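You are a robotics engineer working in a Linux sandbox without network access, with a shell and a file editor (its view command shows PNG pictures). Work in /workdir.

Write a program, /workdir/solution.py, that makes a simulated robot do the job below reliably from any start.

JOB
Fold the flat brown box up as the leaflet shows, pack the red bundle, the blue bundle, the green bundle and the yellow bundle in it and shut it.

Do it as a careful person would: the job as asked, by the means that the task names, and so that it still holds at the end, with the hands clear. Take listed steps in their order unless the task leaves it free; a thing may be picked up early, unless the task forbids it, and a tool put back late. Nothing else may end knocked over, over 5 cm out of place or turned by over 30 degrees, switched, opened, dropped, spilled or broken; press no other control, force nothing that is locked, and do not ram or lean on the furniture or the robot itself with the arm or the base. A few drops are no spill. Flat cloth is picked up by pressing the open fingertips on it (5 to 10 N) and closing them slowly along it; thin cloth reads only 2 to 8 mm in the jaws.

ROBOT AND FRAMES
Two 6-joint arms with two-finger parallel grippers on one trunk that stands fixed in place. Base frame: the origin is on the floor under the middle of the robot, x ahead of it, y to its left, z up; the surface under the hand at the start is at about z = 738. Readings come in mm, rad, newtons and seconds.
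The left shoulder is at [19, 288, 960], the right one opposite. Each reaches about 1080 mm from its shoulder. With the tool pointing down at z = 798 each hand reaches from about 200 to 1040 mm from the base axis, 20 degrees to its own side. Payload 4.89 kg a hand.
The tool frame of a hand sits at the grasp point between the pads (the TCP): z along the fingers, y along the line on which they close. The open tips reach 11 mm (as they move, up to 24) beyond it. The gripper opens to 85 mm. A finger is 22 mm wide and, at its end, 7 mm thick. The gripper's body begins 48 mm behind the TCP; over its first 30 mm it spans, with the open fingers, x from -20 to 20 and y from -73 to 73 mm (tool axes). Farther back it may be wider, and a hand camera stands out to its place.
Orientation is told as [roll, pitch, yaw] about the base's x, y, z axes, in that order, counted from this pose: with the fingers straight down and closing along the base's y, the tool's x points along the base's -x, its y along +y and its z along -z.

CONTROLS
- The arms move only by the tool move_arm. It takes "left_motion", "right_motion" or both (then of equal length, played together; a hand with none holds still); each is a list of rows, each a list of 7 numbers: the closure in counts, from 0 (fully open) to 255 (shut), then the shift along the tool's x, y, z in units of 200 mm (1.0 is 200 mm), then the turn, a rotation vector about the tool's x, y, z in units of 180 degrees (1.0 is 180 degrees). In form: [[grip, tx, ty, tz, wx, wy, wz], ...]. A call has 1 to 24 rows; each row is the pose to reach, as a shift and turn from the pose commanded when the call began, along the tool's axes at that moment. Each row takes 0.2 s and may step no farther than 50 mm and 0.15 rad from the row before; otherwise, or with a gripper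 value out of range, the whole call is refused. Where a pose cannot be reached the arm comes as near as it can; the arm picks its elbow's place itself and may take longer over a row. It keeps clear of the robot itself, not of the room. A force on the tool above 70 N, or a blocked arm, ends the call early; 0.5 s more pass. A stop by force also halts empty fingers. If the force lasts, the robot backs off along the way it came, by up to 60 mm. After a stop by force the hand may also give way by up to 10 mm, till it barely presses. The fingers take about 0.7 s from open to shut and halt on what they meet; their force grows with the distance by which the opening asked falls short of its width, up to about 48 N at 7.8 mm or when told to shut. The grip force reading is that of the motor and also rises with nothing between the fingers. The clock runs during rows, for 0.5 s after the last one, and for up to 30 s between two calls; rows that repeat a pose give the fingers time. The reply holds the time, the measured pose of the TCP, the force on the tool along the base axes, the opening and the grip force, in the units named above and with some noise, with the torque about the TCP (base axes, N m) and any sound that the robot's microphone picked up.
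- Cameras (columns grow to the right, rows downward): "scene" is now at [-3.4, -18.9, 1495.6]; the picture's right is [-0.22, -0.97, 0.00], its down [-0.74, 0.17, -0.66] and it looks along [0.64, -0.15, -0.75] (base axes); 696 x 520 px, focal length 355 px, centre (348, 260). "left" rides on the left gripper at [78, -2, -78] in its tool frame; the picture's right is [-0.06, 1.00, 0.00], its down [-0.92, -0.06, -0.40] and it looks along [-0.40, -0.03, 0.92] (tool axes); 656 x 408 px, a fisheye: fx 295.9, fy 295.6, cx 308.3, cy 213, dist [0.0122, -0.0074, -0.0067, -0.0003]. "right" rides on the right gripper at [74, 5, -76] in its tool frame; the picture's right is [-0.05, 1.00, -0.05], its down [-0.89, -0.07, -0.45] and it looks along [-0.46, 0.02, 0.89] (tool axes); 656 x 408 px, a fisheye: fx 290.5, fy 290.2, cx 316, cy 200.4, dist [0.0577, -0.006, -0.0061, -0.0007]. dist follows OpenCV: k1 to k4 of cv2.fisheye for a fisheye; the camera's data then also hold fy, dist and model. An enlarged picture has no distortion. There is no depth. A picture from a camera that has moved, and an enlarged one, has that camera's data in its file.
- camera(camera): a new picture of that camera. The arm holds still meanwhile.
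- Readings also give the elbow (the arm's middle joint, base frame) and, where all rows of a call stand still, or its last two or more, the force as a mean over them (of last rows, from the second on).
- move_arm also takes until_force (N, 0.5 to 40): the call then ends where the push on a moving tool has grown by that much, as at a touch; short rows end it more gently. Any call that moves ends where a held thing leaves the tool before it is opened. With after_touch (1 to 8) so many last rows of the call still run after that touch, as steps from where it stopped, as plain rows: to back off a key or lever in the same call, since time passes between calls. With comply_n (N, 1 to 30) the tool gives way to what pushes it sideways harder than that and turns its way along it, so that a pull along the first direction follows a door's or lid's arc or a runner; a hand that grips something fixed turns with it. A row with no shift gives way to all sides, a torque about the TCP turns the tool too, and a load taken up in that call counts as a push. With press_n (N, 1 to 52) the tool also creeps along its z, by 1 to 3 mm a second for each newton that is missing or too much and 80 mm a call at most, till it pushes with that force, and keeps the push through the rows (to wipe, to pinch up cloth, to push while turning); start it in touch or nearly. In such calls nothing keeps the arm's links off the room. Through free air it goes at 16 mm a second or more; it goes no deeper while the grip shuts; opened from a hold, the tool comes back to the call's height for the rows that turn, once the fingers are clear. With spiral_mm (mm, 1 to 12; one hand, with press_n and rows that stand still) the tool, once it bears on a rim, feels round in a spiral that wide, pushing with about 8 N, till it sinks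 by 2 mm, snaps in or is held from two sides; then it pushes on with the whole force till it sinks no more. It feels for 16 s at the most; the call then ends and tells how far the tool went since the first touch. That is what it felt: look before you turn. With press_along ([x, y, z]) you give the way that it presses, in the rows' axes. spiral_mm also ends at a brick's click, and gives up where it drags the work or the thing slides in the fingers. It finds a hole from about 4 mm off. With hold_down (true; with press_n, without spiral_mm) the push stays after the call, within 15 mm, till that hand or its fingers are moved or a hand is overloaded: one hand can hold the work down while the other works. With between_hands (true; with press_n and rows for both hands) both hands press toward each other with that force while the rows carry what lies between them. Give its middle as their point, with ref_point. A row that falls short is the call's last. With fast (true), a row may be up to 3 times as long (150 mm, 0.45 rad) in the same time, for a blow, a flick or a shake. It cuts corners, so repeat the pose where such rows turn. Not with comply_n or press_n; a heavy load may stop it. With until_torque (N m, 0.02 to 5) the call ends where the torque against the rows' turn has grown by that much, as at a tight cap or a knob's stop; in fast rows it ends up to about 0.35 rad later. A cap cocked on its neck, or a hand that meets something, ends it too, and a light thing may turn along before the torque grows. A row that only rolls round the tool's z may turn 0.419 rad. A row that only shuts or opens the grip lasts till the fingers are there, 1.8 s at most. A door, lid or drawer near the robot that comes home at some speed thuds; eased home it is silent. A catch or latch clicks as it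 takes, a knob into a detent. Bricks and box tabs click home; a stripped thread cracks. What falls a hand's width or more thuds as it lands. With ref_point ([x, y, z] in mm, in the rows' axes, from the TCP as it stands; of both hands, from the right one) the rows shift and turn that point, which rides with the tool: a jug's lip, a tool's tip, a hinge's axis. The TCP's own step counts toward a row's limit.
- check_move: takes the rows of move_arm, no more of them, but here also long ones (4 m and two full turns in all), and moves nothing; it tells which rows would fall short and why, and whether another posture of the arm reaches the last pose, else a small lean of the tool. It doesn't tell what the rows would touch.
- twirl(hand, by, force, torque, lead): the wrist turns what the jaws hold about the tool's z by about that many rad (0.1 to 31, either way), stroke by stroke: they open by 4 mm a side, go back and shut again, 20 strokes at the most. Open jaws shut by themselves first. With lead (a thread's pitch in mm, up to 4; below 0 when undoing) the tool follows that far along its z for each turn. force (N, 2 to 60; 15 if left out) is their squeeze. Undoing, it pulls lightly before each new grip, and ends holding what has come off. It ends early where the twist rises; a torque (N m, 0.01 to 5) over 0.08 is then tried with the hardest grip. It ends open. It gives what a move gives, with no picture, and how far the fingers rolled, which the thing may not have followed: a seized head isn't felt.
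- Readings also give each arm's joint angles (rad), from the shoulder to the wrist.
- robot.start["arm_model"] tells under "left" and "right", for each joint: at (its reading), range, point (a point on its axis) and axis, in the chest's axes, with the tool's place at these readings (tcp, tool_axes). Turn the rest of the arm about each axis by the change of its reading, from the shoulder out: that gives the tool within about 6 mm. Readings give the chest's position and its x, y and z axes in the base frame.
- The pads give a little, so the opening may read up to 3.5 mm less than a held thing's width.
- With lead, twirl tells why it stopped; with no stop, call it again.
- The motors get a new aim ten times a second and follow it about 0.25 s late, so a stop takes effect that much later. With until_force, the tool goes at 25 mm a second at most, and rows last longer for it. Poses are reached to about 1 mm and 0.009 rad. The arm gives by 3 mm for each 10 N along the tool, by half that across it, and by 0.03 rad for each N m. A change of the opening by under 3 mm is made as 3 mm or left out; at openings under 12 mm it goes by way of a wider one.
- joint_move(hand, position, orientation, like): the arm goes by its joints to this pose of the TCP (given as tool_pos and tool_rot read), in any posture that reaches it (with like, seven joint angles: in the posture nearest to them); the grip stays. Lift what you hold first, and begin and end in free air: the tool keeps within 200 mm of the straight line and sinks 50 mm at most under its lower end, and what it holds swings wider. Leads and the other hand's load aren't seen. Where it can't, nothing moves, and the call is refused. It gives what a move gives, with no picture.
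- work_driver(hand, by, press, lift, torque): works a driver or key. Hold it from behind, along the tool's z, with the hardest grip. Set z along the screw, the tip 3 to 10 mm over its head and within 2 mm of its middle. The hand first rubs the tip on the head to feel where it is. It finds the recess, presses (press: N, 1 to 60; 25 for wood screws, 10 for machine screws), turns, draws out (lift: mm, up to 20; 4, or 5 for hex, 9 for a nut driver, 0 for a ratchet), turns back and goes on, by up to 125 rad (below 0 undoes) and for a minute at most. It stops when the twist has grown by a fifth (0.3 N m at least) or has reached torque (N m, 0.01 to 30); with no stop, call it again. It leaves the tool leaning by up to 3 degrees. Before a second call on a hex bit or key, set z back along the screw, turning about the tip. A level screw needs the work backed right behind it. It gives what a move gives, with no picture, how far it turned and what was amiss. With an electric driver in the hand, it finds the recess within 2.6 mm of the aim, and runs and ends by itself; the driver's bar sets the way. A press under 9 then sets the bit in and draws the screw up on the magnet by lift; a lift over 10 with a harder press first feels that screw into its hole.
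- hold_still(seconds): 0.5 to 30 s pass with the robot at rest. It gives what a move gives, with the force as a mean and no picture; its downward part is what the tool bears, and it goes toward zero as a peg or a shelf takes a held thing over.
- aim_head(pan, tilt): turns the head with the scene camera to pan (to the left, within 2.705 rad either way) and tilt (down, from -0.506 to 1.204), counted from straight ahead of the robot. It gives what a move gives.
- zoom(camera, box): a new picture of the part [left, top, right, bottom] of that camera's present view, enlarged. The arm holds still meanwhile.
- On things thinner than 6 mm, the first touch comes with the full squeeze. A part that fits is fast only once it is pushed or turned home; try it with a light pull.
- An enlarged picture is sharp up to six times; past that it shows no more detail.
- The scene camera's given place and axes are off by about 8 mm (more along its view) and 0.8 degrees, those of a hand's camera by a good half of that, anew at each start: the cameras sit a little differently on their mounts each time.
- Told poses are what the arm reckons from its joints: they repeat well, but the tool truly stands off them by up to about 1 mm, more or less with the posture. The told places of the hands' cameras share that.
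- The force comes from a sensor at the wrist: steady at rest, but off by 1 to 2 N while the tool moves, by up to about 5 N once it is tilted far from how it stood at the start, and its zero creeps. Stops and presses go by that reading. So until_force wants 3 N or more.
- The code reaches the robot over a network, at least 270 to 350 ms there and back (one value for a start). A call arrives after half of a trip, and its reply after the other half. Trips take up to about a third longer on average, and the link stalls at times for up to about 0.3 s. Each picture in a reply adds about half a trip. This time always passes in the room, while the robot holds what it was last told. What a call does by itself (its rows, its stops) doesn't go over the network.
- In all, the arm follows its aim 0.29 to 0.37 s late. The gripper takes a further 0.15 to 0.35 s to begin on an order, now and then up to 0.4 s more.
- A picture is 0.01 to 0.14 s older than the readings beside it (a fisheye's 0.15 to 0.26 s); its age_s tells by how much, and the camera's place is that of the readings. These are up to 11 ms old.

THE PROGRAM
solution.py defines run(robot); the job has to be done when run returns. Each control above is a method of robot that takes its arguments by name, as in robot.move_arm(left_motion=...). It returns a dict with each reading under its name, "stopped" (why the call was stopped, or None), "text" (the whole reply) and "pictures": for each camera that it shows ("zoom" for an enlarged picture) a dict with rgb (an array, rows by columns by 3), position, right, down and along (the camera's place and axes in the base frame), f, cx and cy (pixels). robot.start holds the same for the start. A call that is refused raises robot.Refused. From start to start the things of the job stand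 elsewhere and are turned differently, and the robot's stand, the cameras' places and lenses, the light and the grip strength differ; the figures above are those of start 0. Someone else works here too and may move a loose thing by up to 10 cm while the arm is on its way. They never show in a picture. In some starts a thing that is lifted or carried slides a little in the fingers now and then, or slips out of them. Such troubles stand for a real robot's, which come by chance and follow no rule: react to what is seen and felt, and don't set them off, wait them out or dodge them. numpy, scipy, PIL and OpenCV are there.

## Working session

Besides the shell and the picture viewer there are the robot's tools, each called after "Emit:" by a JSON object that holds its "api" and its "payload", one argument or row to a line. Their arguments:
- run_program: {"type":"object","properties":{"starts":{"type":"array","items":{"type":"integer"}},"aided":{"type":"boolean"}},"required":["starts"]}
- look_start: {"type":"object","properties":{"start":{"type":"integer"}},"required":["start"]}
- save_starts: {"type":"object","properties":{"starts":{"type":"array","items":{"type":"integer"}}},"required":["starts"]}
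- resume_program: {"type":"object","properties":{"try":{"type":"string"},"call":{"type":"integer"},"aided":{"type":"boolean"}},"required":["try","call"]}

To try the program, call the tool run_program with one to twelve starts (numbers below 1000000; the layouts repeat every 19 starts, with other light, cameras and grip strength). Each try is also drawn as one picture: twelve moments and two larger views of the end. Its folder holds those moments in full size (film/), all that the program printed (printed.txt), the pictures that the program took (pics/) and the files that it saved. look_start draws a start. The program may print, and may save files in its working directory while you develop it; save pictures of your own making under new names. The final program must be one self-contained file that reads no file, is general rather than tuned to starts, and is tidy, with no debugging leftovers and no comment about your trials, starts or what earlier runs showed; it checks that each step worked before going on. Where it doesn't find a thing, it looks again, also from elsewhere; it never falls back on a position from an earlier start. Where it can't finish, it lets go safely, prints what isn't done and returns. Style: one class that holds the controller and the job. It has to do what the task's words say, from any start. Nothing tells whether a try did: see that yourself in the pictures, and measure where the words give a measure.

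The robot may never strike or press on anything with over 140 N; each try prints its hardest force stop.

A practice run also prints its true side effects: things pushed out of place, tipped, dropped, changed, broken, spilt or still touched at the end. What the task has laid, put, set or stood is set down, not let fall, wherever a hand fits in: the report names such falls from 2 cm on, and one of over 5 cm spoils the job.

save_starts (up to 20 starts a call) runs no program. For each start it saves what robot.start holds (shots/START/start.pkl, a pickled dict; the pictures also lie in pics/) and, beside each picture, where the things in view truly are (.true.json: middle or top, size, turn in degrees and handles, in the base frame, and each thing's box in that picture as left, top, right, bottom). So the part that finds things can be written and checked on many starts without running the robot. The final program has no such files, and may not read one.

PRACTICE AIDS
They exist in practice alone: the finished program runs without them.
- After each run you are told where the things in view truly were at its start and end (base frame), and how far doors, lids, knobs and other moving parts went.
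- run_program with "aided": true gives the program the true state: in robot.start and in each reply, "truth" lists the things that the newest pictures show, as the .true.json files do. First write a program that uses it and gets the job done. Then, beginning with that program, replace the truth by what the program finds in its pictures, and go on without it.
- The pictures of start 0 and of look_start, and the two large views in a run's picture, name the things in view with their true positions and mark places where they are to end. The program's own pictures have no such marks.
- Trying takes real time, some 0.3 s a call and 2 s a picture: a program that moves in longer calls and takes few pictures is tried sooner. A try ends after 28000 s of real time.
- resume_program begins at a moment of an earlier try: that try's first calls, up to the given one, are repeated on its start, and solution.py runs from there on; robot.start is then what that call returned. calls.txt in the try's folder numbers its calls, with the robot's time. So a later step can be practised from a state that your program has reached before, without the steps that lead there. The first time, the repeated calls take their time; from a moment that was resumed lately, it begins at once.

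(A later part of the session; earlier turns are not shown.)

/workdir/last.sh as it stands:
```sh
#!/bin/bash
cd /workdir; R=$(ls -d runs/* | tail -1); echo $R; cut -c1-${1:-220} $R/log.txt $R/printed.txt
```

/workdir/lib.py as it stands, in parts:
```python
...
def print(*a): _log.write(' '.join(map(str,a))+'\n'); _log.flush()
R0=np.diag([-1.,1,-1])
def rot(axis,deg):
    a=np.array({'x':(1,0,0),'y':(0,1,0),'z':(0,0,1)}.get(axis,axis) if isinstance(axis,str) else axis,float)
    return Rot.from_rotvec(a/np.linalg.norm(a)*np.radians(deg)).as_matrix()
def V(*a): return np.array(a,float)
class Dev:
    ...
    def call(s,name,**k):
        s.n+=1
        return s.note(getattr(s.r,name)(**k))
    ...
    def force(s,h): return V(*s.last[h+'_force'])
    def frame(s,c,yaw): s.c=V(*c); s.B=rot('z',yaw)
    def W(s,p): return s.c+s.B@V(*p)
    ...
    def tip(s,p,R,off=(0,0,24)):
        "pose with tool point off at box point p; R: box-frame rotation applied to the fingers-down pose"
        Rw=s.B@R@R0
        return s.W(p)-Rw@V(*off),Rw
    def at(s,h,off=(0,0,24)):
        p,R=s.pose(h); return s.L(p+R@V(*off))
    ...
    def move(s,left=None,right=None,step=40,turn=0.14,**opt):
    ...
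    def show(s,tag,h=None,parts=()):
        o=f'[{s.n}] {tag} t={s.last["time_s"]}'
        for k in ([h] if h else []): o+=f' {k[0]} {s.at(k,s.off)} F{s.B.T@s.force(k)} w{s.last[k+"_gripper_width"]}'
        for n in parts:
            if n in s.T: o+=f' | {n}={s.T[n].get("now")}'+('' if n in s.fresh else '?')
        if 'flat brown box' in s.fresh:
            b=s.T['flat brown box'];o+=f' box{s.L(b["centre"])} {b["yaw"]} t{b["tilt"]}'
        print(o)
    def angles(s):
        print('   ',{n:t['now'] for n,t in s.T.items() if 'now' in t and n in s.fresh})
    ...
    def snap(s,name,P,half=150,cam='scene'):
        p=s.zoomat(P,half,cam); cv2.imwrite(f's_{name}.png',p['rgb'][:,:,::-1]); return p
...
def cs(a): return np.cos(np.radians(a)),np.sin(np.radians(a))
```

Emit:
{"api": "resume_program", "payload": {
  "try": "007_start0",
  "call": 36,
  "aided": true
}}

```text
start 0: the program ran to its end; ended at 127 s after 20 calls; force stops 0; side effects: flat box is still touched; picture: runs/008_start0/film.png
truly, at the start (base frame, mm): flat brown box middle [481.0, 111.0, 740.0], turned 9.0 degrees; red bundle middle [639.0, -168.0, 751.0], turned -31.0 degrees; flat brown box inside top [481.0, 112.0, 741.0], turned 9.0 degrees; blue bundle middle [487.0, -483.0, 751.0], turned 57.0 degrees; green bundle middle [707.0, -208.0, 751.0], turned 173.0 degrees; yellow bundle middle [696.0, -357.0, 751.0], turned 179.0 degrees; flat brown box right side middle [598.0, 129.0, 740.0], turned to 0.0 degrees (shut 90.0, open 0.0); leaflet middle [783.0, 136.0, 871.0], turned -97.0 degrees; flat brown box right front ear middle [613.0, 25.0, 740.0], turned to -0.0 degrees (shut 90.0, open 0.0); flat brown box right back ear middle [582.0, 230.0,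 740.0], turned to 0.0 degrees (shut 90.0, open 0.0); flat brown box front wall middle [497.0, 9.0, 740.0], turned to -0.0 degrees (shut 90.0, open 0.0); flat brown box back wall middle [465.0, 213.0, 740.0], turned to -0.0 degrees (shut 90.0, open 0.0); flat brown box wall top middle [500.0, -16.0, 740.0], turned to -0.0 degrees (shut 90.0, open 0.0); flat brown box inner wall middle [504.0, -40.0, 740.0], turned to 0.0 degrees (shut 90.0, open 0.0); flat brown box right lid wing middle [557.0, 329.0, 740.0], turned to 0.0 degrees (shut 90.0, open 0.0); flat brown box left side middle [364.0, 93.0, 740.0], turned to 0.0 degrees (shut 90.0, open 0.0)
truly, at the end (base frame, mm): flat brown box middle [481.0, 110.0, 740.0], turned 8.0 degrees; red bundle middle [639.0, -168.0, 751.0], turned -31.0 degrees; flat brown box inside top [480.0, 111.0, 741.0], turned 8.0 degrees; green bundle middle [707.0, -208.0, 751.0], turned 173.0 degrees; flat brown box right side middle [579.0, 124.0, 761.0], turned to 82.3 degrees (shut 90.0, open 0.0); flat brown box back wall middle [466.0, 212.0, 740.0], turned to 0.0 degrees (shut 90.0, open 0.0); flat brown box right front ear middle [610.0, 28.0, 759.0], turned to -40.7 degrees (shut 90.0, open 0.0); flat brown box right back ear middle [581.0, 222.0, 759.0], turned to -40.7 degrees (shut 90.0, open 0.0); flat brown box left side middle [364.0, 93.0, 740.0], turned to 0.0 degrees (shut 90.0, open 0.0); flat brown box front wall middle [495.0, 7.0, 740.0], turned to -0.0 degrees (shut 90.0, open 0.0); flat brown box left back ear middle [349.0, 194.0, 740.0], turned to 0.0 degrees (shut 90.0, open 0.0); flat brown box wall top middle [499.0, -17.0, 740.0], turned to -0.0 degrees (shut 90.0, open 0.0); leaflet middle [783.0,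 136.0, 871.0], turned -97.0 degrees; flat brown box lid middle [452.0, 309.0, 740.0], turned to -0.0 degrees (shut 90.0, open 0.0); flat brown box inner wall middle [502.0, -42.0, 740.0], turned to -0.0 degrees (shut 90.0, open 0.0); flat brown box left front ear middle [379.0, -12.0, 740.0], turned to -0.0 degrees (shut 90.0, open 0.0)
truly, parts that move: flat brown box right side turns from 90 (shut) to 0 (open) degrees: 0 at the start, 0 to 160.8 on the way, 82.3 at the end; flat brown box right front ear turns from 90 (shut) to 0 (open) degrees: -0 at the start, -78.5 to -0 on the way, -40.7 at the end; flat brown box right back ear turns from 90 (shut) to 0 (open) degrees: 0 at the start, -78.4 to 0 on the way, -40.7 at the end; flat brown box front wall turns from 90 (shut) to 0 (open) degrees: -0 at the start, -0 to -0 on the way, -0 at the end; flat brown box back wall turns from 90 (shut) to 0 (open) degrees: -0 at the start, -0 to -0 on the way, 0 at the end; flat brown box wall top turns from 90 (shut) to 0 (open) degrees: -0 at the start, -0 to -0 on the way, -0 at the end; flat brown box inner wall turns from 90 (shut) to 0 (open) degrees: 0 at the start, 0 to 0 on the way, -0 at the end; flat brown box right lid wing turns from 90 (shut) to 0 (open) degrees: 0 at the start, 0 to 0 on the way, 0 at the end
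```

```bash
cd /workdir; ./last.sh
```

```text
runs/008_start0
[1] push70 t=85.0 r [112.5 -10.2  35. ] F[ 0.4 -0.1  0.8] w0.0 | right side=76.6 | right front ear=-4.1 box[0. 0. 2.] 8.0 t0
[2] push80 t=86.6 r [105.8 -10.9  36.8] F[1.3 0.3 0.6] w0.0 | right side=86.1 | right front ear=-4.1 box[0. 0. 2.] 8.0 t0
[3] push90 t=88.2 r [ 98.3 -10.4  37.1] F[ 1.6 -0.3  0.5] w0.0 | right side=95.6 | right front ear=-4.1 box[0. 0. 2.] 8.0 t0
[4] push t=90.1 r [71.9 -9.8 28.4] F[1.4 1.4 3.4] w0.0 | right side=132.3 | right front ear=-4.1 box[0. 0. 2.] 8.0 t0
[5] wait t=92.0 r [72.  -9.8 28.3] F[1.4 1.2 3.3] w0.0 | right side=132.3 | right front ear=-4.1 box[0. 0. 2.] 8.0 t0
[7] wait t=104.7 r [ 72.  -10.   28.3] F[1.6 1.2 3.3] w0.0 | right side=132.4 | right front ear=-4.1 box[ 1.  -0.1  2. ] 8.0 t0
[8] back120 t=106.2 r [ 79.3 -10.3  33.5] F[0.2 0.6 1.1] w0.0 | right side=120.1 | right front ear=-4.1 box[ 0.8 -1.1  2. ] 8.0 t0
[9] back105 t=107.8 r [ 88.9 -10.5  37.3] F[0.9 0.4 2.2] w0.0 | right side=106.6 | right front ear=-4.1 box[ 0.8 -1.1  2. ] 8.0 t0
[10] back90 t=109.6 r [ 97.8 -10.4  38.5] F[ 0.5 -0.8  3.7] w0.0 | right side=94.6 | right front ear=-4.1 box[ 0.8 -1.1  2. ] 8.0 t0
[11] back80 t=111.3 r [105.6 -10.4  38.2] F[ 0.6 -0.3  3.8] w0.0 | right side=84.1 | right front ear=-4.1 box[ 0.8 -1.1  2. ] 8.0 t0
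[12] back70 t=113.2 r [112.3 -10.3  36.9] F[ 0.8 -0.6  5.1] w0.0 | right side=74.7 | right front ear=-4.1 box[ 0.8 -1.1  2. ] 8.0 t0
[13] back50 t=115.1 r [125.7 -10.4  30.5] F[ 1.8 -0.4  4.4] w0.0 | right side=54.9 | right front ear=-4.1 box[ 0.8 -1.1  2. ] 8.0 t0
[14] push t=117.7 r [ 68.2 -10.2  24. ] F[ 6.8 -0.3  6.9] w0.0 | right side=140.7 | right front ear=-12.0 box[ 0.8 -1.1  2. ] 8.0 t0
   !! short right [2.4 0.3 5.7]
[15] push160 t=119.5 r [ 65.8 -10.1  20.8] F[ 6.2 -0.5 12.3] w0.0 | right side=146.4 | right front ear=-27.5 box[ 0.8 -1.1  2. ] 8.0 t0
   !! short right [1.7 0.1 7. ]
[16] push170 t=121.3 r [ 63.1 -10.2  16.2] F[ 2.1 -1.6 15.6] w0.0 | right side=155.5 | right front ear=-58.4 box[ 0.8 -1.1  2. ] 8.0 t0
   !! short right [ 1.2  0.2 10.1]
[17] push180 t=123.1 r [ 61.8 -10.1  13.1] F[-1.2 -3.9 23.5] w0.0 | right side=160.7 | right front ear=-78.1 box[ 0.8 -1.1  2. ] 8.0 t0
[20] rel t=127.2 r [125.  -10.6  28. ] F[-0.6 -0.1  0.8] w0.0 | right side=82.3 | right front ear=-40.7 box[ 1.  -0.1  2. ] 8.0 t0
    {'right side': 82.3, 'back wall': 0.0, 'right front ear': -40.7, 'right back ear': -40.7, 'left side': 0.0, 'front wall': -0.0, 'left back ear': 0.0, 'wall top': -0.0, 'lid': -0.0, 'inner wall': -0.0, 'left front ear
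```

```bash
cd /workdir; cat > exp/e5.py <<'EOF'
def run(robot):
    s=Dev(robot); s.frame([480,110,738],8.3)
    y=-10; P=['right side','right front ear']
    R=rot('z',90); s.off=off=(0,7,24)
    def pt(b,r=39): return s.tip((96.5+r*cs(b)[0]+1.5*cs(b)[1],y,1.5+r*cs(b)[1]-1.5*cs(b)[0]),R,off)
    s.move(right=[s.tip((150,y,30),R,off),s.tip((146,y,2),R,off)])
    s.move(right=[s.tip((140,y,2),R,off)]+[s.tip((96.5+43*cs(b)[0],y,-5+43*cs(b)[1]),R,off) for b in (11,20,30,42,55)],step=8); s.show('a','right',P)
    s.move(right=[s.tip((130,y,55),R,off)]); s.show('rel','right',P)
    R=I; s.off=off=(11,0,22)
    for a in (90,110,125,137,137):
        s.move(right=[s.tip((145,y,55),R,off),s.tip((145,y,15),R,off),s.tip((115,y,25),R,off)])
        pts=[pt(b,36) for b in range(a,89,-12)][::-1]
        s.move(right=pts+pts[-1:]*2,step=10); s.show(f'push{a}','right',P)
        s.move(right=[pt(a-10,38),pt(a-20,41),pt(a-30,45),pt(a-40,52),pt(90,65)],step=8); s.show('rel','right',P)
    s.call('hold_still',seconds=10); s.show('wait','right',P)
    s.call('hold_still',seconds=10); s.show('wait','right',P)
EOF
cat lib.py exp/e5.py > solution.py
```

```text
(no output)
```

Emit:
{"api": "resume_program", "payload": {
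  "try": "006_start0",
  "call": 24,
  "aided": true
}}

```text
start 0: the program ran to its end; ended at 119 s after 20 calls; force stops 0; side effects: flat box is still touched; picture: runs/009_start0/film.png
truly, at the start (base frame, mm): flat brown box middle [481.0, 111.0, 740.0], turned 9.0 degrees; red bundle middle [639.0, -168.0, 751.0], turned -31.0 degrees; flat brown box inside top [481.0, 112.0, 741.0], turned 9.0 degrees; blue bundle middle [487.0, -483.0, 751.0], turned 57.0 degrees; green bundle middle [707.0, -208.0, 751.0], turned 173.0 degrees; yellow bundle middle [696.0, -357.0, 751.0], turned 179.0 degrees; flat brown box right side middle [598.0, 129.0, 740.0], turned to 0.0 degrees (shut 90.0, open 0.0); leaflet middle [783.0, 136.0, 871.0], turned -97.0 degrees; flat brown box right front ear middle [613.0, 25.0, 740.0], turned to -0.0 degrees (shut 90.0, open 0.0); flat brown box right back ear middle [582.0, 230.0, 740.0], turned to 0.0 degrees (shut 90.0, open 0.0); flat brown box front wall middle [497.0, 9.0, 740.0], turned to -0.0 degrees (shut 90.0, open 0.0); flat brown box back wall middle [465.0, 213.0, 740.0], turned to -0.0 degrees (shut 90.0, open 0.0); flat brown box wall top middle [500.0, -16.0, 740.0], turned to -0.0 degrees (shut 90.0, open 0.0); flat brown box inner wall middle [504.0, -40.0, 740.0], turned to 0.0 degrees (shut 90.0, open 0.0); flat brown box right lid wing middle [557.0, 329.0, 740.0], turned to 0.0 degrees (shut 90.0, open 0.0); flat brown box left side middle [364.0, 93.0, 740.0], turned to 0.0 degrees (shut 90.0, open 0.0)
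truly, at the end (base frame, mm): flat brown box middle [481.0, 110.0, 740.0], turned 8.0 degrees; red bundle middle [639.0, -168.0, 751.0], turned -31.0 degrees; flat brown box inside top [481.0, 111.0, 741.0], turned 8.0 degrees; green bundle middle [707.0, -208.0, 751.0], turned 173.0 degrees; flat brown box back wall middle [466.0, 212.0, 740.0], turned to 0.0 degrees (shut 90.0, open 0.0); flat brown box right side middle [597.0, 126.0, 746.0], turned to 16.2 degrees (shut 90.0, open 0.0); flat brown box right front ear middle [612.0, 22.0, 746.0], turned to 0.0 degrees (shut 90.0, open 0.0); flat brown box left side middle [364.0, 93.0, 740.0], turned to 0.0 degrees (shut 90.0, open 0.0); flat brown box right back ear middle [582.0, 228.0, 746.0], turned to 0.0 degrees (shut 90.0, open 0.0); flat brown box front wall middle [496.0, 7.0, 740.0], turned to -0.0 degrees (shut 90.0, open 0.0); flat brown box left back ear middle [350.0, 194.0, 740.0], turned to 0.0 degrees (shut 90.0, open 0.0); flat brown box wall top middle [499.0, -17.0, 740.0], turned to -0.0 degrees (shut 90.0, open 0.0); flat brown box lid middle [452.0, 309.0, 740.0], turned to -0.0 degrees (shut 90.0, open 0.0); flat brown box inner wall middle [503.0, -41.0, 740.0], turned to -0.0 degrees (shut 90.0, open 0.0); flat brown box left front ear middle [379.0, -11.0, 740.0], turned to -0.0 degrees (shut 90.0, open 0.0); leaflet middle [783.0, 136.0, 871.0], turned -97.0 degrees
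truly, parts that move: flat brown box right side turns from 90 (shut) to 0 (open) degrees: 0 at the start, 0 to 16.2 on the way, 16.2 at the end; flat brown box right front ear turns from 90 (shut) to 0 (open) degrees: -0 at the start, -0 to -0 on the way, 0 at the end; flat brown box right back ear turns from 90 (shut) to 0 (open) degrees: 0 at the start, 0 to 0 on the way, 0 at the end; flat brown box front wall turns from 90 (shut) to 0 (open) degrees: -0 at the start, -0 to -0 on the way, -0 at the end; flat brown box back wall turns from 90 (shut) to 0 (open) degrees: -0 at the start, -0 to -0 on the way, 0 at the end; flat brown box wall top turns from 90 (shut) to 0 (open) degrees: -0 at the start, -0 to -0 on the way, -0 at the end; flat brown box inner wall turns from 90 (shut) to 0 (open) degrees: 0 at the start, 0 to 0 on the way, -0 at the end; flat brown box right lid wing turns from 90 (shut) to 0 (open) degrees: 0 at the start, 0 to 0 on the way, 0 at the end
```

```bash
cd /workdir; ./last.sh
```

```text
runs/009_start0
[2] a t=58.0 r [120.9 -10.2  30.9] F[ 0.2  0.3 -0.8] w0.0 | right side=16.2 | right front ear=0.0 box[0. 0. 2.] 8.0 t0
[3] rel t=59.3 r [129.7  -9.6  55.7] F[-0.6 -0.4  0.1] w0.0 | right side=16.2 | right front ear=0.0 box[0. 0. 2.] 8.0 t0
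[5] push90 t=65.0 r [ 97.9 -10.4  37.4] F[ 0.5  0.  -0.1] w0.0 | right side=16.2 | right front ear=0.0 box[0. 0. 2.] 8.0 t0
[6] rel t=69.2 r [98.4 -9.6 66.1] F[ 0.7  0.6 -0.7] w0.0 | right side=16.2 | right front ear=0.0 box[0. 0. 2.] 8.0 t0
[8] push110 t=73.2 r [ 86.1 -10.1  36.2] F[-0.5 -0.  -0.3] w0.0 | right side=16.2 | right front ear=0.0 box[ 1.  -0.1  2. ] 8.0 t0
[9] rel t=76.2 r [98.6 -9.6 66. ] F[ 0.2 -0.4 -0.4] w0.0 | right side=16.2 | right front ear=0.0 box[ 1.  -0.1  2. ] 8.0 t0
[11] push125 t=80.3 r [77.4 -9.8 32.5] F[ 2.2 -0.5  1.2] w0.0 | right side=16.2 | right front ear=0.0 box[ 1.  -0.1  2. ] 8.0 t0
[12] rel t=82.8 r [ 98.5 -10.   66.3] F[-0.1 -0.3 -0.1] w0.0 | right side=16.2 | right front ear=0.0 box[ 1.  -0.1  2. ] 8.0 t0
[14] push137 t=87.2 r [ 72.8 -10.2  28.5] F[ 4.9 -2.4  2.8] w0.0 | right side=16.2 | right front ear=0.0 box[ 1.  -0.1  2. ] 8.0 t0
[15] rel t=89.7 r [98.6 -9.8 67.1] F[-0.2 -0.4  0.4] w0.0 | right side=16.2 | right front ear=0.0 box[ 1.  -0.1  2. ] 8.0 t0
[17] push137 t=94.1 r [ 72.7 -10.4  28.4] F[ 3.3 -2.8  2.5] w0.0 | right side=16.2 | right front ear=0.0 box[ 1.  -0.1  2. ] 8.0 t0
[18] rel t=96.7 r [98.4 -9.9 66.4] F[ 0.3 -0.7 -0.3] w0.0 | right side=16.2 | right front ear=0.0 box[ 1.  -0.1  2. ] 8.0 t0
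[19] wait t=107.5 r [98.4 -9.9 66.3] F[ 0.6 -0.5 -0.1] w0.0 | right side=16.2 | right front ear=0.0 box[ 1.  -0.1  2. ] 8.0 t0
[20] wait t=118.4 r [98.4 -9.9 66.3] F[ 0.5 -0.4 -0.2] w0.0 | right side=16.2 | right front ear=0.0 box[ 1.  -0.1  2. ] 8.0 t0
```

```bash
cd /workdir; cat > exp/e5.py <<'EOF'
def run(robot):
    s=Dev(robot); s.frame([480,110,738],8.3)
    y=-10; P=['right side','right front ear']
    R=I; s.off=off=(11,0,24)
    def pt(b,r=39): return s.tip((96.5+r*cs(b)[0]+1.5*cs(b)[1],y,1.5+r*cs(b)[1]-1.5*cs(b)[0]),R,off)
    s.move(right=[s.tip((150,y,30),R,off),s.tip((146,y,1),R,off)])
    s.move(right=[s.tip((140,y,1),R,off)]+[s.tip((94.5+43*cs(b)[0],y,-7+43*cs(b)[1]),R,off) for b in (11,11,20,30,42,55)]+[s.tip((112,y,28),R,off)]*3,step=8); s.show('a','right',P)
    if s.T['right side']['now']<40: return
    s.move(right=[s.tip((140,y,25),R,off)],step=10); s.show('rel','right',P)
    R=rot('y',15); s.off=off=(11,0,22)
    for a in (90,110,125,137,137):
        s.move(right=[s.tip((145,y,55),R,off),s.tip((145,y,15),R,off),s.tip((115,y,25),R,off)])
        pts=[pt(b,36) for b in range(a,89,-12)][::-1]
        s.move(right=pts+pts[-1:]*2,step=10); s.show(f'push{a}','right',P)
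        s.move(right=[pt(a-10,37),pt(a-20,38),pt(a-30,40),pt(a-40,44),pt(a-50,52),pt(80,65)],step=9); s.show('rel','right',P)
    s.call('hold_still',seconds=10); s.show('wait','right',P)
EOF
cat lib.py exp/e5.py > solution.py
```

```text
(no output)
```

Emit:
{"api": "resume_program", "payload": {
  "try": "006_start0",
  "call": 24,
  "aided": true
}}

```text
start 0: the program ran to its end; ended at 107 s after 19 calls; force stops 0; side effects: flat box is still touched; picture: runs/010_start0/film.png
truly, at the start (base frame, mm): flat brown box middle [481.0, 111.0, 740.0], turned 9.0 degrees; red bundle middle [639.0, -168.0, 751.0], turned -31.0 degrees; flat brown box inside top [481.0, 112.0, 741.0], turned 9.0 degrees; blue bundle middle [487.0, -483.0, 751.0], turned 57.0 degrees; green bundle middle [707.0, -208.0, 751.0], turned 173.0 degrees; yellow bundle middle [696.0, -357.0, 751.0], turned 179.0 degrees; flat brown box right side middle [598.0, 129.0, 740.0], turned to 0.0 degrees (shut 90.0, open 0.0); leaflet middle [783.0, 136.0, 871.0], turned -97.0 degrees; flat brown box right front ear middle [613.0, 25.0, 740.0], turned to -0.0 degrees (shut 90.0, open 0.0); flat brown box right back ear middle [582.0, 230.0, 740.0], turned to 0.0 degrees (shut 90.0, open 0.0); flat brown box front wall middle [497.0, 9.0, 740.0], turned to -0.0 degrees (shut 90.0, open 0.0); flat brown box back wall middle [465.0, 213.0, 740.0], turned to -0.0 degrees (shut 90.0, open 0.0); flat brown box wall top middle [500.0, -16.0, 740.0], turned to -0.0 degrees (shut 90.0, open 0.0); flat brown box inner wall middle [504.0, -40.0, 740.0], turned to 0.0 degrees (shut 90.0, open 0.0); flat brown box right lid wing middle [557.0, 329.0, 740.0], turned to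 0.0 degrees (shut 90.0, open 0.0); flat brown box left side middle [364.0, 93.0, 740.0], turned to 0.0 degrees (shut 90.0, open 0.0)
truly, at the end (base frame, mm): flat brown box middle [481.0, 110.0, 740.0], turned 8.0 degrees; red bundle middle [639.0, -168.0, 751.0], turned -31.0 degrees; flat brown box inside top [481.0, 111.0, 741.0], turned 8.0 degrees; blue bundle middle [487.0, -483.0, 751.0], turned 57.0 degrees; green bundle middle [707.0, -208.0, 751.0], turned 173.0 degrees; flat brown box right side middle [582.0, 124.0, 761.0], turned to 75.6 degrees (shut 90.0, open 0.0); flat brown box back wall middle [466.0, 212.0, 740.0], turned to 0.0 degrees (shut 90.0, open 0.0); flat brown box right front ear middle [597.0, 20.0, 760.0], turned to -1.2 degrees (shut 90.0, open 0.0); flat brown box right back ear middle [567.0, 226.0, 760.0], turned to -1.2 degrees (shut 90.0, open 0.0); flat brown box left side middle [364.0, 93.0, 740.0], turned to 0.0 degrees (shut 90.0, open 0.0); flat brown box front wall middle [495.0, 7.0, 740.0], turned to -0.0 degrees (shut 90.0, open 0.0); flat brown box left back ear middle [349.0, 194.0, 740.0], turned to 0.0 degrees (shut 90.0, open 0.0); flat brown box wall top middle [499.0, -17.0, 740.0], turned to -0.0 degrees (shut 90.0, open 0.0); leaflet middle [783.0, 136.0, 871.0], turned -97.0 degrees; flat brown box lid middle [452.0, 309.0, 740.0], turned to -0.0 degrees (shut 90.0, open 0.0); flat brown box inner wall middle [503.0, -41.0, 740.0], turned to -0.0 degrees (shut 90.0, open 0.0)
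truly, parts that move: flat brown box right side turns from 90 (shut) to 0 (open) degrees: 0 at the start, 0 to 135.8 on the way, 75.6 at the end; flat brown box right front ear turns from 90 (shut) to 0 (open) degrees: -0 at the start, -2.8 to -0 on the way, -1.2 at the end; flat brown box right back ear turns from 90 (shut) to 0 (open) degrees: 0 at the start, -2.8 to 0 on the way, -1.2 at the end; flat brown box front wall turns from 90 (shut) to 0 (open) degrees: -0 at the start, -0 to -0 on the way, -0 at the end; flat brown box back wall turns from 90 (shut) to 0 (open) degrees: -0 at the start, -0 to -0 on the way, 0 at the end; flat brown box wall top turns from 90 (shut) to 0 (open) degrees: -0 at the start, -0 to -0 on the way, -0 at the end; flat brown box inner wall turns from 90 (shut) to 0 (open) degrees: 0 at the start, 0 to 0 on the way, -0 at the end; flat brown box right lid wing turns from 90 (shut) to 0 (open) degrees: 0 at the start, 0 to 0 on the way, 0 at the end
```

```bash
cd /workdir; ./last.sh
```

```text
runs/010_start0
[2] a t=61.0 r [113.2  -9.9  30.3] F[ 5.8 -1.   3.1] w0.0 | right side=69.2 | right front ear=0.0 box[0. 0. 2.] 8.0 t0
[3] rel t=62.6 r [140.  -10.7  24.7] F[-0.5  0.4  0.3] w0.0 | right side=33.7 | right front ear=0.0 box[0. 0. 2.] 8.0 t0
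[5] push90 t=66.3 r [98.4 -9.7 37. ] F[ 4.1 -0.6 -2.8] w0.0 | right side=90.0 | right front ear=0.0 box[0. 0. 2.] 8.0 t0
[6] rel t=69.5 r [108.5  -9.5  65.2] F[-0.3 -0.3 -0.1] w0.0 | right side=45.2 | right front ear=0.0 box[0. 0. 2.] 8.0 t0
[8] push110 t=73.3 r [ 86.7 -10.3  36.5] F[ 3.1  0.7 -0.3] w0.0 | right side=110.3 | right front ear=0.0 box[0. 0. 2.] 8.0 t0
[9] rel t=76.0 r [109.   -9.4  65.1] F[-0.3  0.6 -0.4] w0.0 | right side=56.5 | right front ear=0.0 box[0. 0. 2.] 8.0 t0
[11] push125 t=80.0 r [ 77.8 -10.4  33.3] F[3.6 1.  1.1] w0.0 | right side=125.4 | right front ear=0.0 box[ 1.  -0.1  2. ] 8.0 t0
[12] rel t=82.6 r [108.9  -9.6  66. ] F[-0.4  0.1 -0.9] w0.0 | right side=64.7 | right front ear=0.0 box[ 1.  -0.1  2. ] 8.0 t0
[14] push137 t=86.7 r [73.2 -9.9 29.5] F[ 6.  -0.9  2.5] w0.0 | right side=135.2 | right front ear=-1.7 box[ 1.  -0.1  2. ] 8.0 t0
[15] rel t=89.2 r [108.9  -9.8  65.2] F[-0.4  0.2 -0.1] w0.0 | right side=71.9 | right front ear=-1.3 box[ 1.  -0.1  2. ] 8.0 t0
[17] push137 t=93.4 r [72.9 -9.9 29.2] F[ 6.2 -0.5  2.3] w0.0 | right side=135.8 | right front ear=-2.8 box[ 1.  -0.1  2. ] 8.0 t0
[18] rel t=96.0 r [109.5  -9.7  66. ] F[-1.   0.  -0.3] w0.0 | right side=75.6 | right front ear=-1.2 box[ 1.  -0.1  2. ] 8.0 t0
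[19] wait t=106.8 r [109.1  -9.8  65.5] F[-0.7  0.1  0. ] w0.0 | right side=75.6 | right front ear=-1.2 box[ 1.  -0.1  2. ] 8.0 t0
```

```bash
cd /workdir; tail -1 runs/010_start0/calls.txt; cat > exp/e6.py <<'EOF'
def run(robot):
    s=Dev(robot); s.frame([480,110,738],8.3)
    y=-10; P=['right side','right front ear']
    def pt(b,r=39): return s.tip((96.5+r*cs(b)[0]+1.5*cs(b)[1],y,1.5+r*cs(b)[1]-1.5*cs(b)[0]),R,off)
    R=rot('y',15); s.off=off=(11,0,22)
    a=133
    rel=[pt(a-15,36),pt(a-30,36),pt(a-45,36),pt(a-60,36),pt(60,36)]
    s.move(right=[s.tip((125,y,55),R,off),s.tip((125,y,30),R,off),pt(80,36)])
    for k in range(5):
        s.move(right=[pt(b,36) for b in (90,110,a,a,a)],step=15); s.show(f'push{a}','right',P)
        s.move(right=rel,step=10); s.show('rel','right',P)
    s.move(right=[pt(b,36) for b in (90,110,a,a,a)],step=15); s.show(f'push{a}','right',P)
    s.call('hold_still',seconds=20); s.show('wait','right',P)
    for b in (125,115,105,95,85,75,60):
        s.move(right=[pt(b,36)]*3,step=10); s.show(f'back{b}','right',P)
EOF
cat lib.py exp/e6.py > solution.py
```

```text
43 106.8 s hold_still
```

Emit:
{"api": "resume_program", "payload": {
  "try": "010_start0",
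  "call": 42,
  "aided": true
}}

```text
start 0: the program ran to its end; ended at 152 s after 20 calls; force stops 0; side effects: flat box is still touched; picture: runs/011_start0/film.png
truly, at the start (base frame, mm): flat brown box middle [481.0, 111.0, 740.0], turned 9.0 degrees; red bundle middle [639.0, -168.0, 751.0], turned -31.0 degrees; flat brown box inside top [481.0, 112.0, 741.0], turned 9.0 degrees; blue bundle middle [487.0, -483.0, 751.0], turned 57.0 degrees; green bundle middle [707.0, -208.0, 751.0], turned 173.0 degrees; yellow bundle middle [696.0, -357.0, 751.0], turned 179.0 degrees; flat brown box right side middle [598.0, 129.0, 740.0], turned to 0.0 degrees (shut 90.0, open 0.0); leaflet middle [783.0, 136.0, 871.0], turned -97.0 degrees; flat brown box right front ear middle [613.0, 25.0, 740.0], turned to -0.0 degrees (shut 90.0, open 0.0); flat brown box right back ear middle [582.0, 230.0, 740.0], turned to 0.0 degrees (shut 90.0, open 0.0); flat brown box front wall middle [497.0, 9.0, 740.0], turned to -0.0 degrees (shut 90.0, open 0.0); flat brown box back wall middle [465.0, 213.0, 740.0], turned to -0.0 degrees (shut 90.0, open 0.0); flat brown box wall top middle [500.0, -16.0, 740.0], turned to -0.0 degrees (shut 90.0, open 0.0); flat brown box inner wall middle [504.0, -40.0, 740.0], turned to 0.0 degrees (shut 90.0, open 0.0); flat brown box right lid wing middle [557.0, 329.0, 740.0], turned to 0.0 degrees (shut 90.0, open 0.0); flat brown box left side middle [364.0, 93.0, 740.0], turned to 0.0 degrees (shut 90.0, open 0.0)
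truly, at the end (base frame, mm): flat brown box middle [481.0, 110.0, 740.0], turned 8.0 degrees; red bundle middle [639.0, -168.0, 751.0], turned -31.0 degrees; flat brown box inside top [481.0, 111.0, 741.0], turned 8.0 degrees; blue bundle middle [487.0, -483.0, 751.0], turned 57.0 degrees; green bundle middle [707.0, -208.0, 751.0], turned 173.0 degrees; flat brown box right side middle [580.0, 124.0, 761.0], turned to 79.6 degrees (shut 90.0, open 0.0); flat brown box back wall middle [466.0, 212.0, 740.0], turned to 0.0 degrees (shut 90.0, open 0.0); flat brown box right front ear middle [596.0, 20.0, 761.0], turned to -1.3 degrees (shut 90.0, open 0.0); flat brown box right back ear middle [566.0, 225.0, 761.0], turned to -1.3 degrees (shut 90.0, open 0.0); flat brown box left side middle [364.0, 93.0, 740.0], turned to 0.0 degrees (shut 90.0, open 0.0); flat brown box front wall middle [496.0, 7.0, 740.0], turned to -0.0 degrees (shut 90.0, open 0.0); flat brown box left back ear middle [350.0, 194.0, 740.0], turned to 0.0 degrees (shut 90.0, open 0.0); flat brown box wall top middle [499.0, -17.0, 740.0], turned to -0.0 degrees (shut 90.0, open 0.0); leaflet middle [783.0, 136.0, 871.0], turned -97.0 degrees; flat brown box lid middle [452.0, 309.0, 740.0], turned to -0.0 degrees (shut 90.0, open 0.0); flat brown box inner wall middle [503.0, -41.0, 740.0], turned to 0.0 degrees (shut 90.0, open 0.0)
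truly, parts that move: flat brown box right side turns from 90 (shut) to 0 (open) degrees: 0 at the start, 0 to 135.8 on the way, 79.6 at the end; flat brown box right front ear turns from 90 (shut) to 0 (open) degrees: -0 at the start, -2.8 to -0 on the way, -1.3 at the end; flat brown box right back ear turns from 90 (shut) to 0 (open) degrees: 0 at the start, -2.8 to 0 on the way, -1.3 at the end; flat brown box front wall turns from 90 (shut) to 0 (open) degrees: -0 at the start, -0 to -0 on the way, -0 at the end; flat brown box back wall turns from 90 (shut) to 0 (open) degrees: -0 at the start, -0 to -0 on the way, 0 at the end; flat brown box wall top turns from 90 (shut) to 0 (open) degrees: -0 at the start, -0 to -0 on the way, -0 at the end; flat brown box inner wall turns from 90 (shut) to 0 (open) degrees: 0 at the start, 0 to 0 on the way, 0 at the end; flat brown box right lid wing turns from 90 (shut) to 0 (open) degrees: 0 at the start, 0 to 0 on the way, 0 at the end
```

```bash
cd /workdir; ./last.sh 130
```

```text
runs/011_start0
[2] push133 t=99.5 r [ 73.5 -10.4  29.9] F[ 3.9 -0.3  0.7] w0.0 | right side=134.7 | right front ear=-1.2 box[ 1.  -0.1  2. ] 8.0 
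[3] rel t=101.5 r [114.9  -9.8  31.2] F[-0.6 -0.  -0.3] w0.0 | right side=77.1 | right front ear=-1.2 box[ 1.  -0.1  2. ] 8.0 t0
[4] push133 t=103.7 r [ 73.9 -10.2  29.3] F[ 3.2 -0.2  0.7] w0.0 | right side=134.7 | right front ear=-1.2 box[ 1.  -0.1  2. ] 8.0
[5] rel t=105.8 r [115.7 -10.3  31.7] F[-0.2 -0.7 -0.6] w0.0 | right side=78.0 | right front ear=-1.2 box[ 1.  -0.1  2. ] 8.0 t0
[6] push133 t=108.0 r [ 74.  -10.3  29.3] F[3.8 0.4 1.7] w0.0 | right side=134.8 | right front ear=-1.2 box[ 1.  -0.1  2. ] 8.0 t0
[7] rel t=110.0 r [115.4 -10.5  31.1] F[ 0.1 -0.9 -0.7] w0.0 | right side=78.7 | right front ear=-1.2 box[ 1.  -0.1  2. ] 8.0 t0
[8] push133 t=112.1 r [ 74.1 -10.4  29.3] F[3.9 0.1 0.9] w0.0 | right side=134.7 | right front ear=-1.2 box[ 1.  -0.1  2. ] 8.0 t0
[9] rel t=114.1 r [115.1 -10.1  31.2] F[-0.2 -0.3 -0.2] w0.0 | right side=79.0 | right front ear=-1.2 box[ 1.  -0.1  2. ] 8.0 t0
[10] push133 t=116.3 r [ 73.6 -10.7  29.8] F[ 4.2 -0.5  1.4] w0.0 | right side=134.9 | right front ear=-1.3 box[ 1.  -0.1  2. ] 8.
[11] rel t=118.2 r [115.8 -10.2  31.8] F[-0.8  0.2 -0.1] w0.0 | right side=79.3 | right front ear=-1.3 box[ 1.  -0.1  2. ] 8.0 t0
[12] push133 t=120.4 r [ 74.  -10.5  29.6] F[ 3.2 -0.9  0.6] w0.0 | right side=134.6 | right front ear=-1.3 box[ 1.  -0.1  2. ] 8.
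[13] wait t=141.3 r [ 74.  -10.5  29.6] F[ 3.2 -0.9  1. ] w0.0 | right side=134.6 | right front ear=-1.3 box[ 1.  -0.1  2. ] 8.0 t
[14] back125 t=142.8 r [ 77.1 -10.7  32.4] F[ 1.  -0.6  3. ] w0.0 | right side=128.0 | right front ear=-1.3 box[ 1.  -0.1  2. ] 8.
[15] back115 t=144.4 r [ 82.3 -10.6  34.6] F[ 2.  -0.2 -0.3] w0.0 | right side=118.7 | right front ear=-1.3 box[ 1.  -0.1  2. ] 8.
[16] back105 t=146.0 r [ 88.7 -10.   36.3] F[ 0.5 -0.5  1.8] w0.0 | right side=108.1 | right front ear=-1.3 box[ 1.  -0.1  2. ] 8.
[17] back95 t=147.6 r [ 94.4 -10.   36.9] F[-0.2 -0.5  0.5] w0.0 | right side=97.9 | right front ear=-1.3 box[ 1.  -0.1  2. ] 8.0 
[18] back85 t=149.2 r [100.6 -10.2  36.5] F[ 0.2 -0.4 -1. ] w0.0 | right side=87.7 | right front ear=-1.3 box[ 1.  -0.1  2. ] 8.0 
[19] back75 t=150.8 r [106.8  -9.7  35.6] F[-1.4 -0.4 -0.3] w0.0 | right side=79.6 | right front ear=-1.3 box[ 1.  -0.1  2. ] 8.0 
[20] back60 t=152.3 r [115.4 -10.2  31.3] F[-0.1 -0.1  0.1] w0.0 | right side=79.6 | right front ear=-1.3 box[ 1.  -0.1  2. ] 8.0 
```

```bash
cd /workdir
cat > steps.py <<'EOF'
def reach(w): return 24+np.sqrt(57.15**2-(w/2-6.2)**2)-56.81
def cnt(w): return float(np.clip(255*(1-w/85.3),0,255))
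X,Y,Z=np.eye(3)
class Job(Dev):
    def P(s,p,yaw,w=0,lean=None,d=(0,0,0)):
        "tips' middle shifted by d (box axes, before the lean) is at p"
        L=I if lean is None else lean
        R=s.B@L@rot('z',yaw)@R0
        return s.W(V(*p)-L@V(*d))-R[:,2]*reach(w),R,cnt(w)
    def tips(s,h,d=(0,0,0)):
        return s.at(h,(0,0,reach(s.last[h+'_gripper_width'])))+V(*d)
    def st(s,tag,h,*parts):
        s.off=(0,0,reach(s.last[h+'_gripper_width'])); s.show(tag,h,parts)
    def go(s,h,wps,**k): return s.move(**{h:wps},**k)
    def press(s,h,f):
        P,R=s.cmd[h]; s.go(h,[(P,R)]*3,press_n=f,hold_down=True,press_along=list(R.T@V(0,0,-1)))
    def hold_floor(s,h,p,deg=40,w=40,f=30):
        sg=1 if h=='left' else -1
        k=dict(yaw=90*sg,w=w,lean=rot('x',-deg*sg))
        z=3+9*cs(deg)[1]
        s.go(h,[s.P((*p,110),**k),s.P((*p,z+6),**k)])
        s.go(h,[s.P((*p,z-8),**k)],step=3,until_force=4); s.st('touch',h)
        s.press(h,f); s.st('hold',h)
    def pry(s,h,hinge,o,r,yaw,name,push=3.5,top=42):
        hinge=V(*hinge,0); k=dict(yaw=yaw,d=-6.5*o)
        s.go(h,[s.P(hinge+o*(r+6)+Z*70,**k),s.P(hinge+o*(r+6)+Z*5,**k)])
        rr=s.go(h,[s.P(hinge+o*(r+6)-Z*3,**k)],step=2,until_force=3); s.st('table',h)
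        z=s.tips(h)[2]+0.1 if rr['stopped'] else 0.3
        s.go(h,[s.P(hinge+o*(r+5)+Z*z,**k),s.P(hinge+o*(r-6)+Z*z,**k)],step=2.5,until_force=4); s.st('edge',h,name)
        e=(s.tips(h,-6.5*o)-hinge)@o
        hinge=hinge+o*(e-r); q=r-push
        s.go(h,[s.P(hinge+o*q+Z*(z-0.5),**k)]*2+[s.P(hinge+o*q*cs(a)[0]+Z*(z+q*cs(a)[1]),**k) for a in (top/3,top*2/3,top)],step=6); s.st('pried',h,name)
        s.go(h,[s.P(hinge+o*(r+8)+Z*(z+q*cs(top)[1]+3),**k)],step=12); s.st('rel',h,name)
        return e-r
    def side(s,h,sx,y,yaw):
        name='right side' if sx>0 else 'left side'; o=X*sx; hinge=V(96.5*sx,y,1.5)
        print('err',s.pry(h,hinge[:2],o,43.2,yaw,name))
        w=30;k=dict(yaw=yaw,w=w,d=o*w/2,lean=rot('y',6*sx))
        pt=lambda a,r,dz=0: s.P(hinge+o*(r*cs(a)[0]+1.5*cs(a)[1])+Z*(r*cs(a)[1]-1.5*cs(a)[0]+dz),**k)
        s.go(h,[pt(0,50,40)]*3+[pt(0,50,2)],step=20); s.st('down',h,name)
        s.go(h,[pt(15,42,-9),pt(30,42,-9),pt(45,42,-9),pt(60,42,-9),pt(75,42,-8),pt(90,36),pt(105,36),pt(120,36)]+[pt(133,36)]*4,step=7); s.st('over',h,name)
        s.go(h,[pt(115,36),pt(95,36),pt(75,40,-6),pt(65,43,-8),pt(65,43,35)],step=14); s.st('rel',h,name)
    def ear(s,h,sx,sy,yaw):
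        sd='right' if sx>0 else 'left'; N=(sd+' side',sd+(' back ear' if sy>0 else ' front ear'))
        def pt(x,y,z=22,w=42): return s.P((sx*(x+w/2),sy*y,z),yaw,w)
        s.go(h,[pt(132,114,70),pt(132,114,18)])
        s.go(h,[pt(100,114,20),pt(80,108),pt(73,96),pt(73,88)],step=10); s.st('ear90',h,*N)
        s.go(h,[pt(73,66),pt(73,60,w=28),pt(76,48,w=24),pt(76,48,w=24),pt(76,48,w=24)],step=10); s.st('ear150',h,*N)
        s.go(h,[pt(68,60,24,w=42),pt(65,75,35),pt(65,80,70)],step=12); s.st('rel',h,*N)
EOF
cat > exp/e7.py <<'EOF'
def run(robot):
    s=Job(robot); s.frame([480.7,110.7,738],8.75)
    s.call('aim_head',pan=0.2,tilt=0.95)
    s.move(left=[s.P((100,160,150),-90)],right=[s.P((0,-100,150),-90,40,rot('x',40))])
    s.hold_floor('right',(0,-5))
    s.side('left',1,35,-90)
    s.snap('a',s.W((0,0,50)),220)
    s.go('left',[s.P((80,100,80),-90),s.P((-100,100,80),-90)])
    s.side('left',-1,35,-90)
    s.ear('left',-1,1,-90)
    s.go('left',[s.P((-60,110,80),-90,42)])
    s.ear('left',1,1,-90)
    s.snap('b',s.W((0,0,50)),220)
    s.angles()
EOF
cat lib.py steps.py exp/e7.py > solution.py
```

```text
(no output)
```

Emit:
{"api": "run_program", "payload": {
  "starts": [0],
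  "aided": true
}}

```text
start 0: the program ran to its end; ended at 77 s after 34 calls; force stops 0; side effects: flat box is still touched; picture: runs/012_start0/film.png
truly, at the start (base frame, mm): flat brown box middle [481.0, 111.0, 740.0], turned 9.0 degrees; red bundle middle [639.0, -168.0, 751.0], turned -31.0 degrees; flat brown box inside top [481.0, 112.0, 741.0], turned 9.0 degrees; blue bundle middle [487.0, -483.0, 751.0], turned 57.0 degrees; green bundle middle [707.0, -208.0, 751.0], turned 173.0 degrees; yellow bundle middle [696.0, -357.0, 751.0], turned 179.0 degrees; flat brown box right side middle [598.0, 129.0, 740.0], turned to 0.0 degrees (shut 90.0, open 0.0); leaflet middle [783.0, 136.0, 871.0], turned -97.0 degrees; flat brown box right front ear middle [613.0, 25.0, 740.0], turned to -0.0 degrees (shut 90.0, open 0.0); flat brown box right back ear middle [582.0, 230.0, 740.0], turned to 0.0 degrees (shut 90.0, open 0.0); flat brown box front wall middle [497.0, 9.0, 740.0], turned to -0.0 degrees (shut 90.0, open 0.0); flat brown box back wall middle [465.0, 213.0, 740.0], turned to -0.0 degrees (shut 90.0, open 0.0); flat brown box wall top middle [500.0, -16.0, 740.0], turned to -0.0 degrees (shut 90.0, open 0.0); flat brown box inner wall middle [504.0, -40.0, 740.0], turned to 0.0 degrees (shut 90.0, open 0.0); flat brown box right lid wing middle [557.0, 329.0, 740.0], turned to 0.0 degrees (shut 90.0, open 0.0); flat brown box left side middle [364.0, 93.0, 740.0], turned to 0.0 degrees (shut 90.0, open 0.0)
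truly, at the end (base frame, mm): flat brown box middle [482.0, 111.0, 740.0], turned 9.0 degrees; red bundle middle [639.0, -168.0, 751.0], turned -31.0 degrees; flat brown box inside top [482.0, 112.0, 741.0], turned 9.0 degrees; blue bundle middle [487.0, -483.0, 751.0], turned 57.0 degrees; green bundle middle [707.0, -208.0, 751.0], turned 173.0 degrees; yellow bundle middle [696.0, -357.0, 751.0], turned 179.0 degrees; flat brown box front wall middle [498.0, 9.0, 740.0], turned to 0.0 degrees (shut 90.0, open 0.0); flat brown box right back ear middle [584.0, 230.0, 740.0], turned to 0.0 degrees (shut 90.0, open 0.0); flat brown box wall top middle [501.0, -16.0, 740.0], turned to -0.0 degrees (shut 90.0, open 0.0); flat brown box left side middle [366.0, 93.0, 740.0], turned to 0.0 degrees (shut 90.0, open 0.0); flat brown box right side middle [599.0, 128.0, 740.0], turned to 0.0 degrees (shut 90.0, open 0.0); flat brown box back wall middle [467.0, 213.0, 740.0], turned to 0.0 degrees (shut 90.0, open 0.0); flat brown box inner wall middle [505.0, -40.0, 740.0], turned to -0.0 degrees (shut 90.0, open 0.0); flat brown box left front ear middle [381.0, -11.0, 740.0], turned to 0.0 degrees (shut 90.0, open 0.0); flat brown box right front ear middle [615.0, 24.0, 740.0], turned to 0.0 degrees (shut 90.0, open 0.0); flat brown box right lid wing middle [559.0, 329.0, 740.0], turned to 0.0 degrees (shut 90.0, open 0.0)
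truly, parts that move: flat brown box right side turns from 90 (shut) to 0 (open) degrees: 0 at the start, 0 to 0 on the way, 0 at the end; flat brown box right front ear turns from 90 (shut) to 0 (open) degrees: -0 at the start, -0 to -0 on the way, 0 at the end; flat brown box right back ear turns from 90 (shut) to 0 (open) degrees: 0 at the start, 0 to 0 on the way, 0 at the end; flat brown box front wall turns from 90 (shut) to 0 (open) degrees: -0 at the start, -0 to -0 on the way, 0 at the end; flat brown box back wall turns from 90 (shut) to 0 (open) degrees: -0 at the start, -0 to -0 on the way, 0 at the end; flat brown box wall top turns from 90 (shut) to 0 (open) degrees: -0 at the start, -0 to -0 on the way, -0 at the end; flat brown box inner wall turns from 90 (shut) to 0 (open) degrees: 0 at the start, 0 to 0 on the way, -0 at the end; flat brown box right lid wing turns from 90 (shut) to 0 (open) degrees: 0 at the start, 0 to 0 on the way, 0 at the end
```

```bash
cd /workdir; ./last.sh 260
```

```text
runs/012_start0
[4] touch t=8.8 r [ 0.2 -4.8 10. ] F[-0.2 -0.3  0.2] w39.6 box[0.3 0.3 2. ] 9.0 t0
[5] hold t=10.4 r [ 0.6 -4.8  9.5] F[-5.3 -0.4 28. ] w40.7 box[0.3 0.3 2. ] 9.0 t0
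[7] table t=14.4 l [150.7  34.7   0.3] F[ 0.2  0.1 -0.6] w0.0 box[0.3 0.3 2. ] 9.0 t0
[8] edge t=15.8 l [150.8  34.7   0.6] F[ 0.4 -0.1  0.1] w0.0 | right side=0.0 box[0.3 0.3 2. ] 9.0 t0
[9] pried t=18.4 l [137.   35.5  26.5] F[ 0.7  0.1 -0.4] w0.0 | right side=0.0 box[0.3 0.3 2. ] 9.0 t0
[10] rel t=19.7 l [159.2  35.3  29.8] F[-0.1 -0.1 -0.5] w0.0 | right side=0.0 box[0.3 0.3 2. ] 9.0 t0
err 4.571195450018664
[11] down t=21.9 l [132.2  35.1   3.1] F[0.1 0.1 0. ] w29.9 | right side=0.0 box[0.3 0.3 2. ] 9.0 t0
[12] over t=27.1 l [58.2 35.1 29.7] F[0.5 0.3 0.8] w29.9 | right side=0.0 box[0.3 0.3 2. ] 9.0 t0
[13] rel t=29.7 l [101.2  35.3  75.6] F[ 0.7 -0.2 -0.5] w29.9 | right side=0.0 box[0.3 0.3 2. ] 9.0 t0
[18] table t=37.3 l [-151.4   36.7   -4.7] F[ 0.5 -0.2 -0.1] w0.0 box[0.3 0.3 2. ] 9.0 t0
[19] edge t=39.6 l [-144.9   35.9   -0.5] F[ 0.1 -0.5 -0.2] w0.0 | left side=0.1 box[0.3 0.3 2. ] 9.0 t0
[20] pried t=42.2 l [-131.2   35.2   26.2] F[ 0.3  0.4 -0.8] w0.0 | left side=0.0 box[1.3 0.1 2. ] 9.0 t0
[21] rel t=43.6 l [-153.1   36.1   29.6] F[ 0.7 -0.3  0.1] w0.0 | left side=0.0 box[1.3 0.1 2. ] 9.0 t0
err -1.2537029680029121
[22] down t=45.8 l [-131.7   35.5    2.7] F[ 0.6 -0.5  0.1] w29.9 | left side=0.0 box[1.3 0.1 2. ] 9.0 t0
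[23] over t=50.9 l [-58.   35.4  30.2] F[-0.2 -1.  -0.2] w29.9 | left side=0.0 box[1.3 0.1 2. ] 9.0 t0
[24] rel t=53.5 l [-101.1   35.5   76. ] F[ 1.1 -0.3 -0.9] w29.9 | left side=0.0 box[1.3 0.1 2. ] 9.0 t0
[26] ear90 t=58.5 l [-93.6  88.2  21.3] F[ 0.3  0.9 -0.2] w42.1 | left side=0.0 | left back ear=0.0 box[1.3 0.1 2. ] 9.0 t0
[27] ear150 t=61.0 l [-87.6  47.9  21.4] F[ 0.5  0.4 -0.7] w24.1 | left side=0.0 | left back ear=0.0 box[1.3 0.1 2. ] 9.0 t0
[28] rel t=64.3 l [-85.   80.6  69.5] F[ 0.3  0.3 -0.6] w42.1 | left side=0.0 | left back ear=0.0 box[1.3 0.1 2. ] 9.0 t0
[31] ear90 t=71.2 l [94.6 87.1 21.4] F[ 0.5 -0.5 -0.3] w42.1 | right side=0.0 | right back ear=0.0 box[1.3 0.1 2. ] 9.0 t0
[32] ear150 t=73.7 l [89.2 47.3 21.9] F[ 0.2 -0.  -0.1] w24.1 | right side=0.0 | right back ear=0.0 box[1.3 0.1 2. ] 9.0 t0
[33] rel t=76.1 l [87.1 79.3 69.7] F[-0.4 -0.  -0.9] w42.1 | right side=0.0 | right back ear=0.0 box[1.3 0.1 2. ] 9.0 t0
    {'right side': 0.0, 'right front ear': 0.0, 'right back ear': 0.0, 'front wall': 0.0, 'back wall': 0.0, 'wall top': -0.0, 'inner wall': -0.0, 'right lid wing': 0.0, 'left side': 0.0, 'left front ear': 0.0}
```

```bash
cd /workdir; cat > exp/e8.py <<'EOF'
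def run(robot):
    s=Job(robot); s.frame([480.7,110.7,738],8.75)
    h='left';N='right side'
    k=dict(yaw=-90,d=-6.5*X)
    for x in (140,138,136,134):
        s.go(h,[s.P((x,35,0),**k)]*3,step=3); s.st(f'x{x}',h,N)
    s.st('holder','right')
    for z in (1,2,3,5,8,12,16):
        s.go(h,[s.P((96.5+np.sqrt(37.5**2-z*z),35,z),**k)]*3,step=3); s.st(f'z{z}',h,N)
        if s.force(h)[0]<1.5: break
EOF
cat lib.py steps.py exp/e8.py > solution.py
```

```text
(no output)
```

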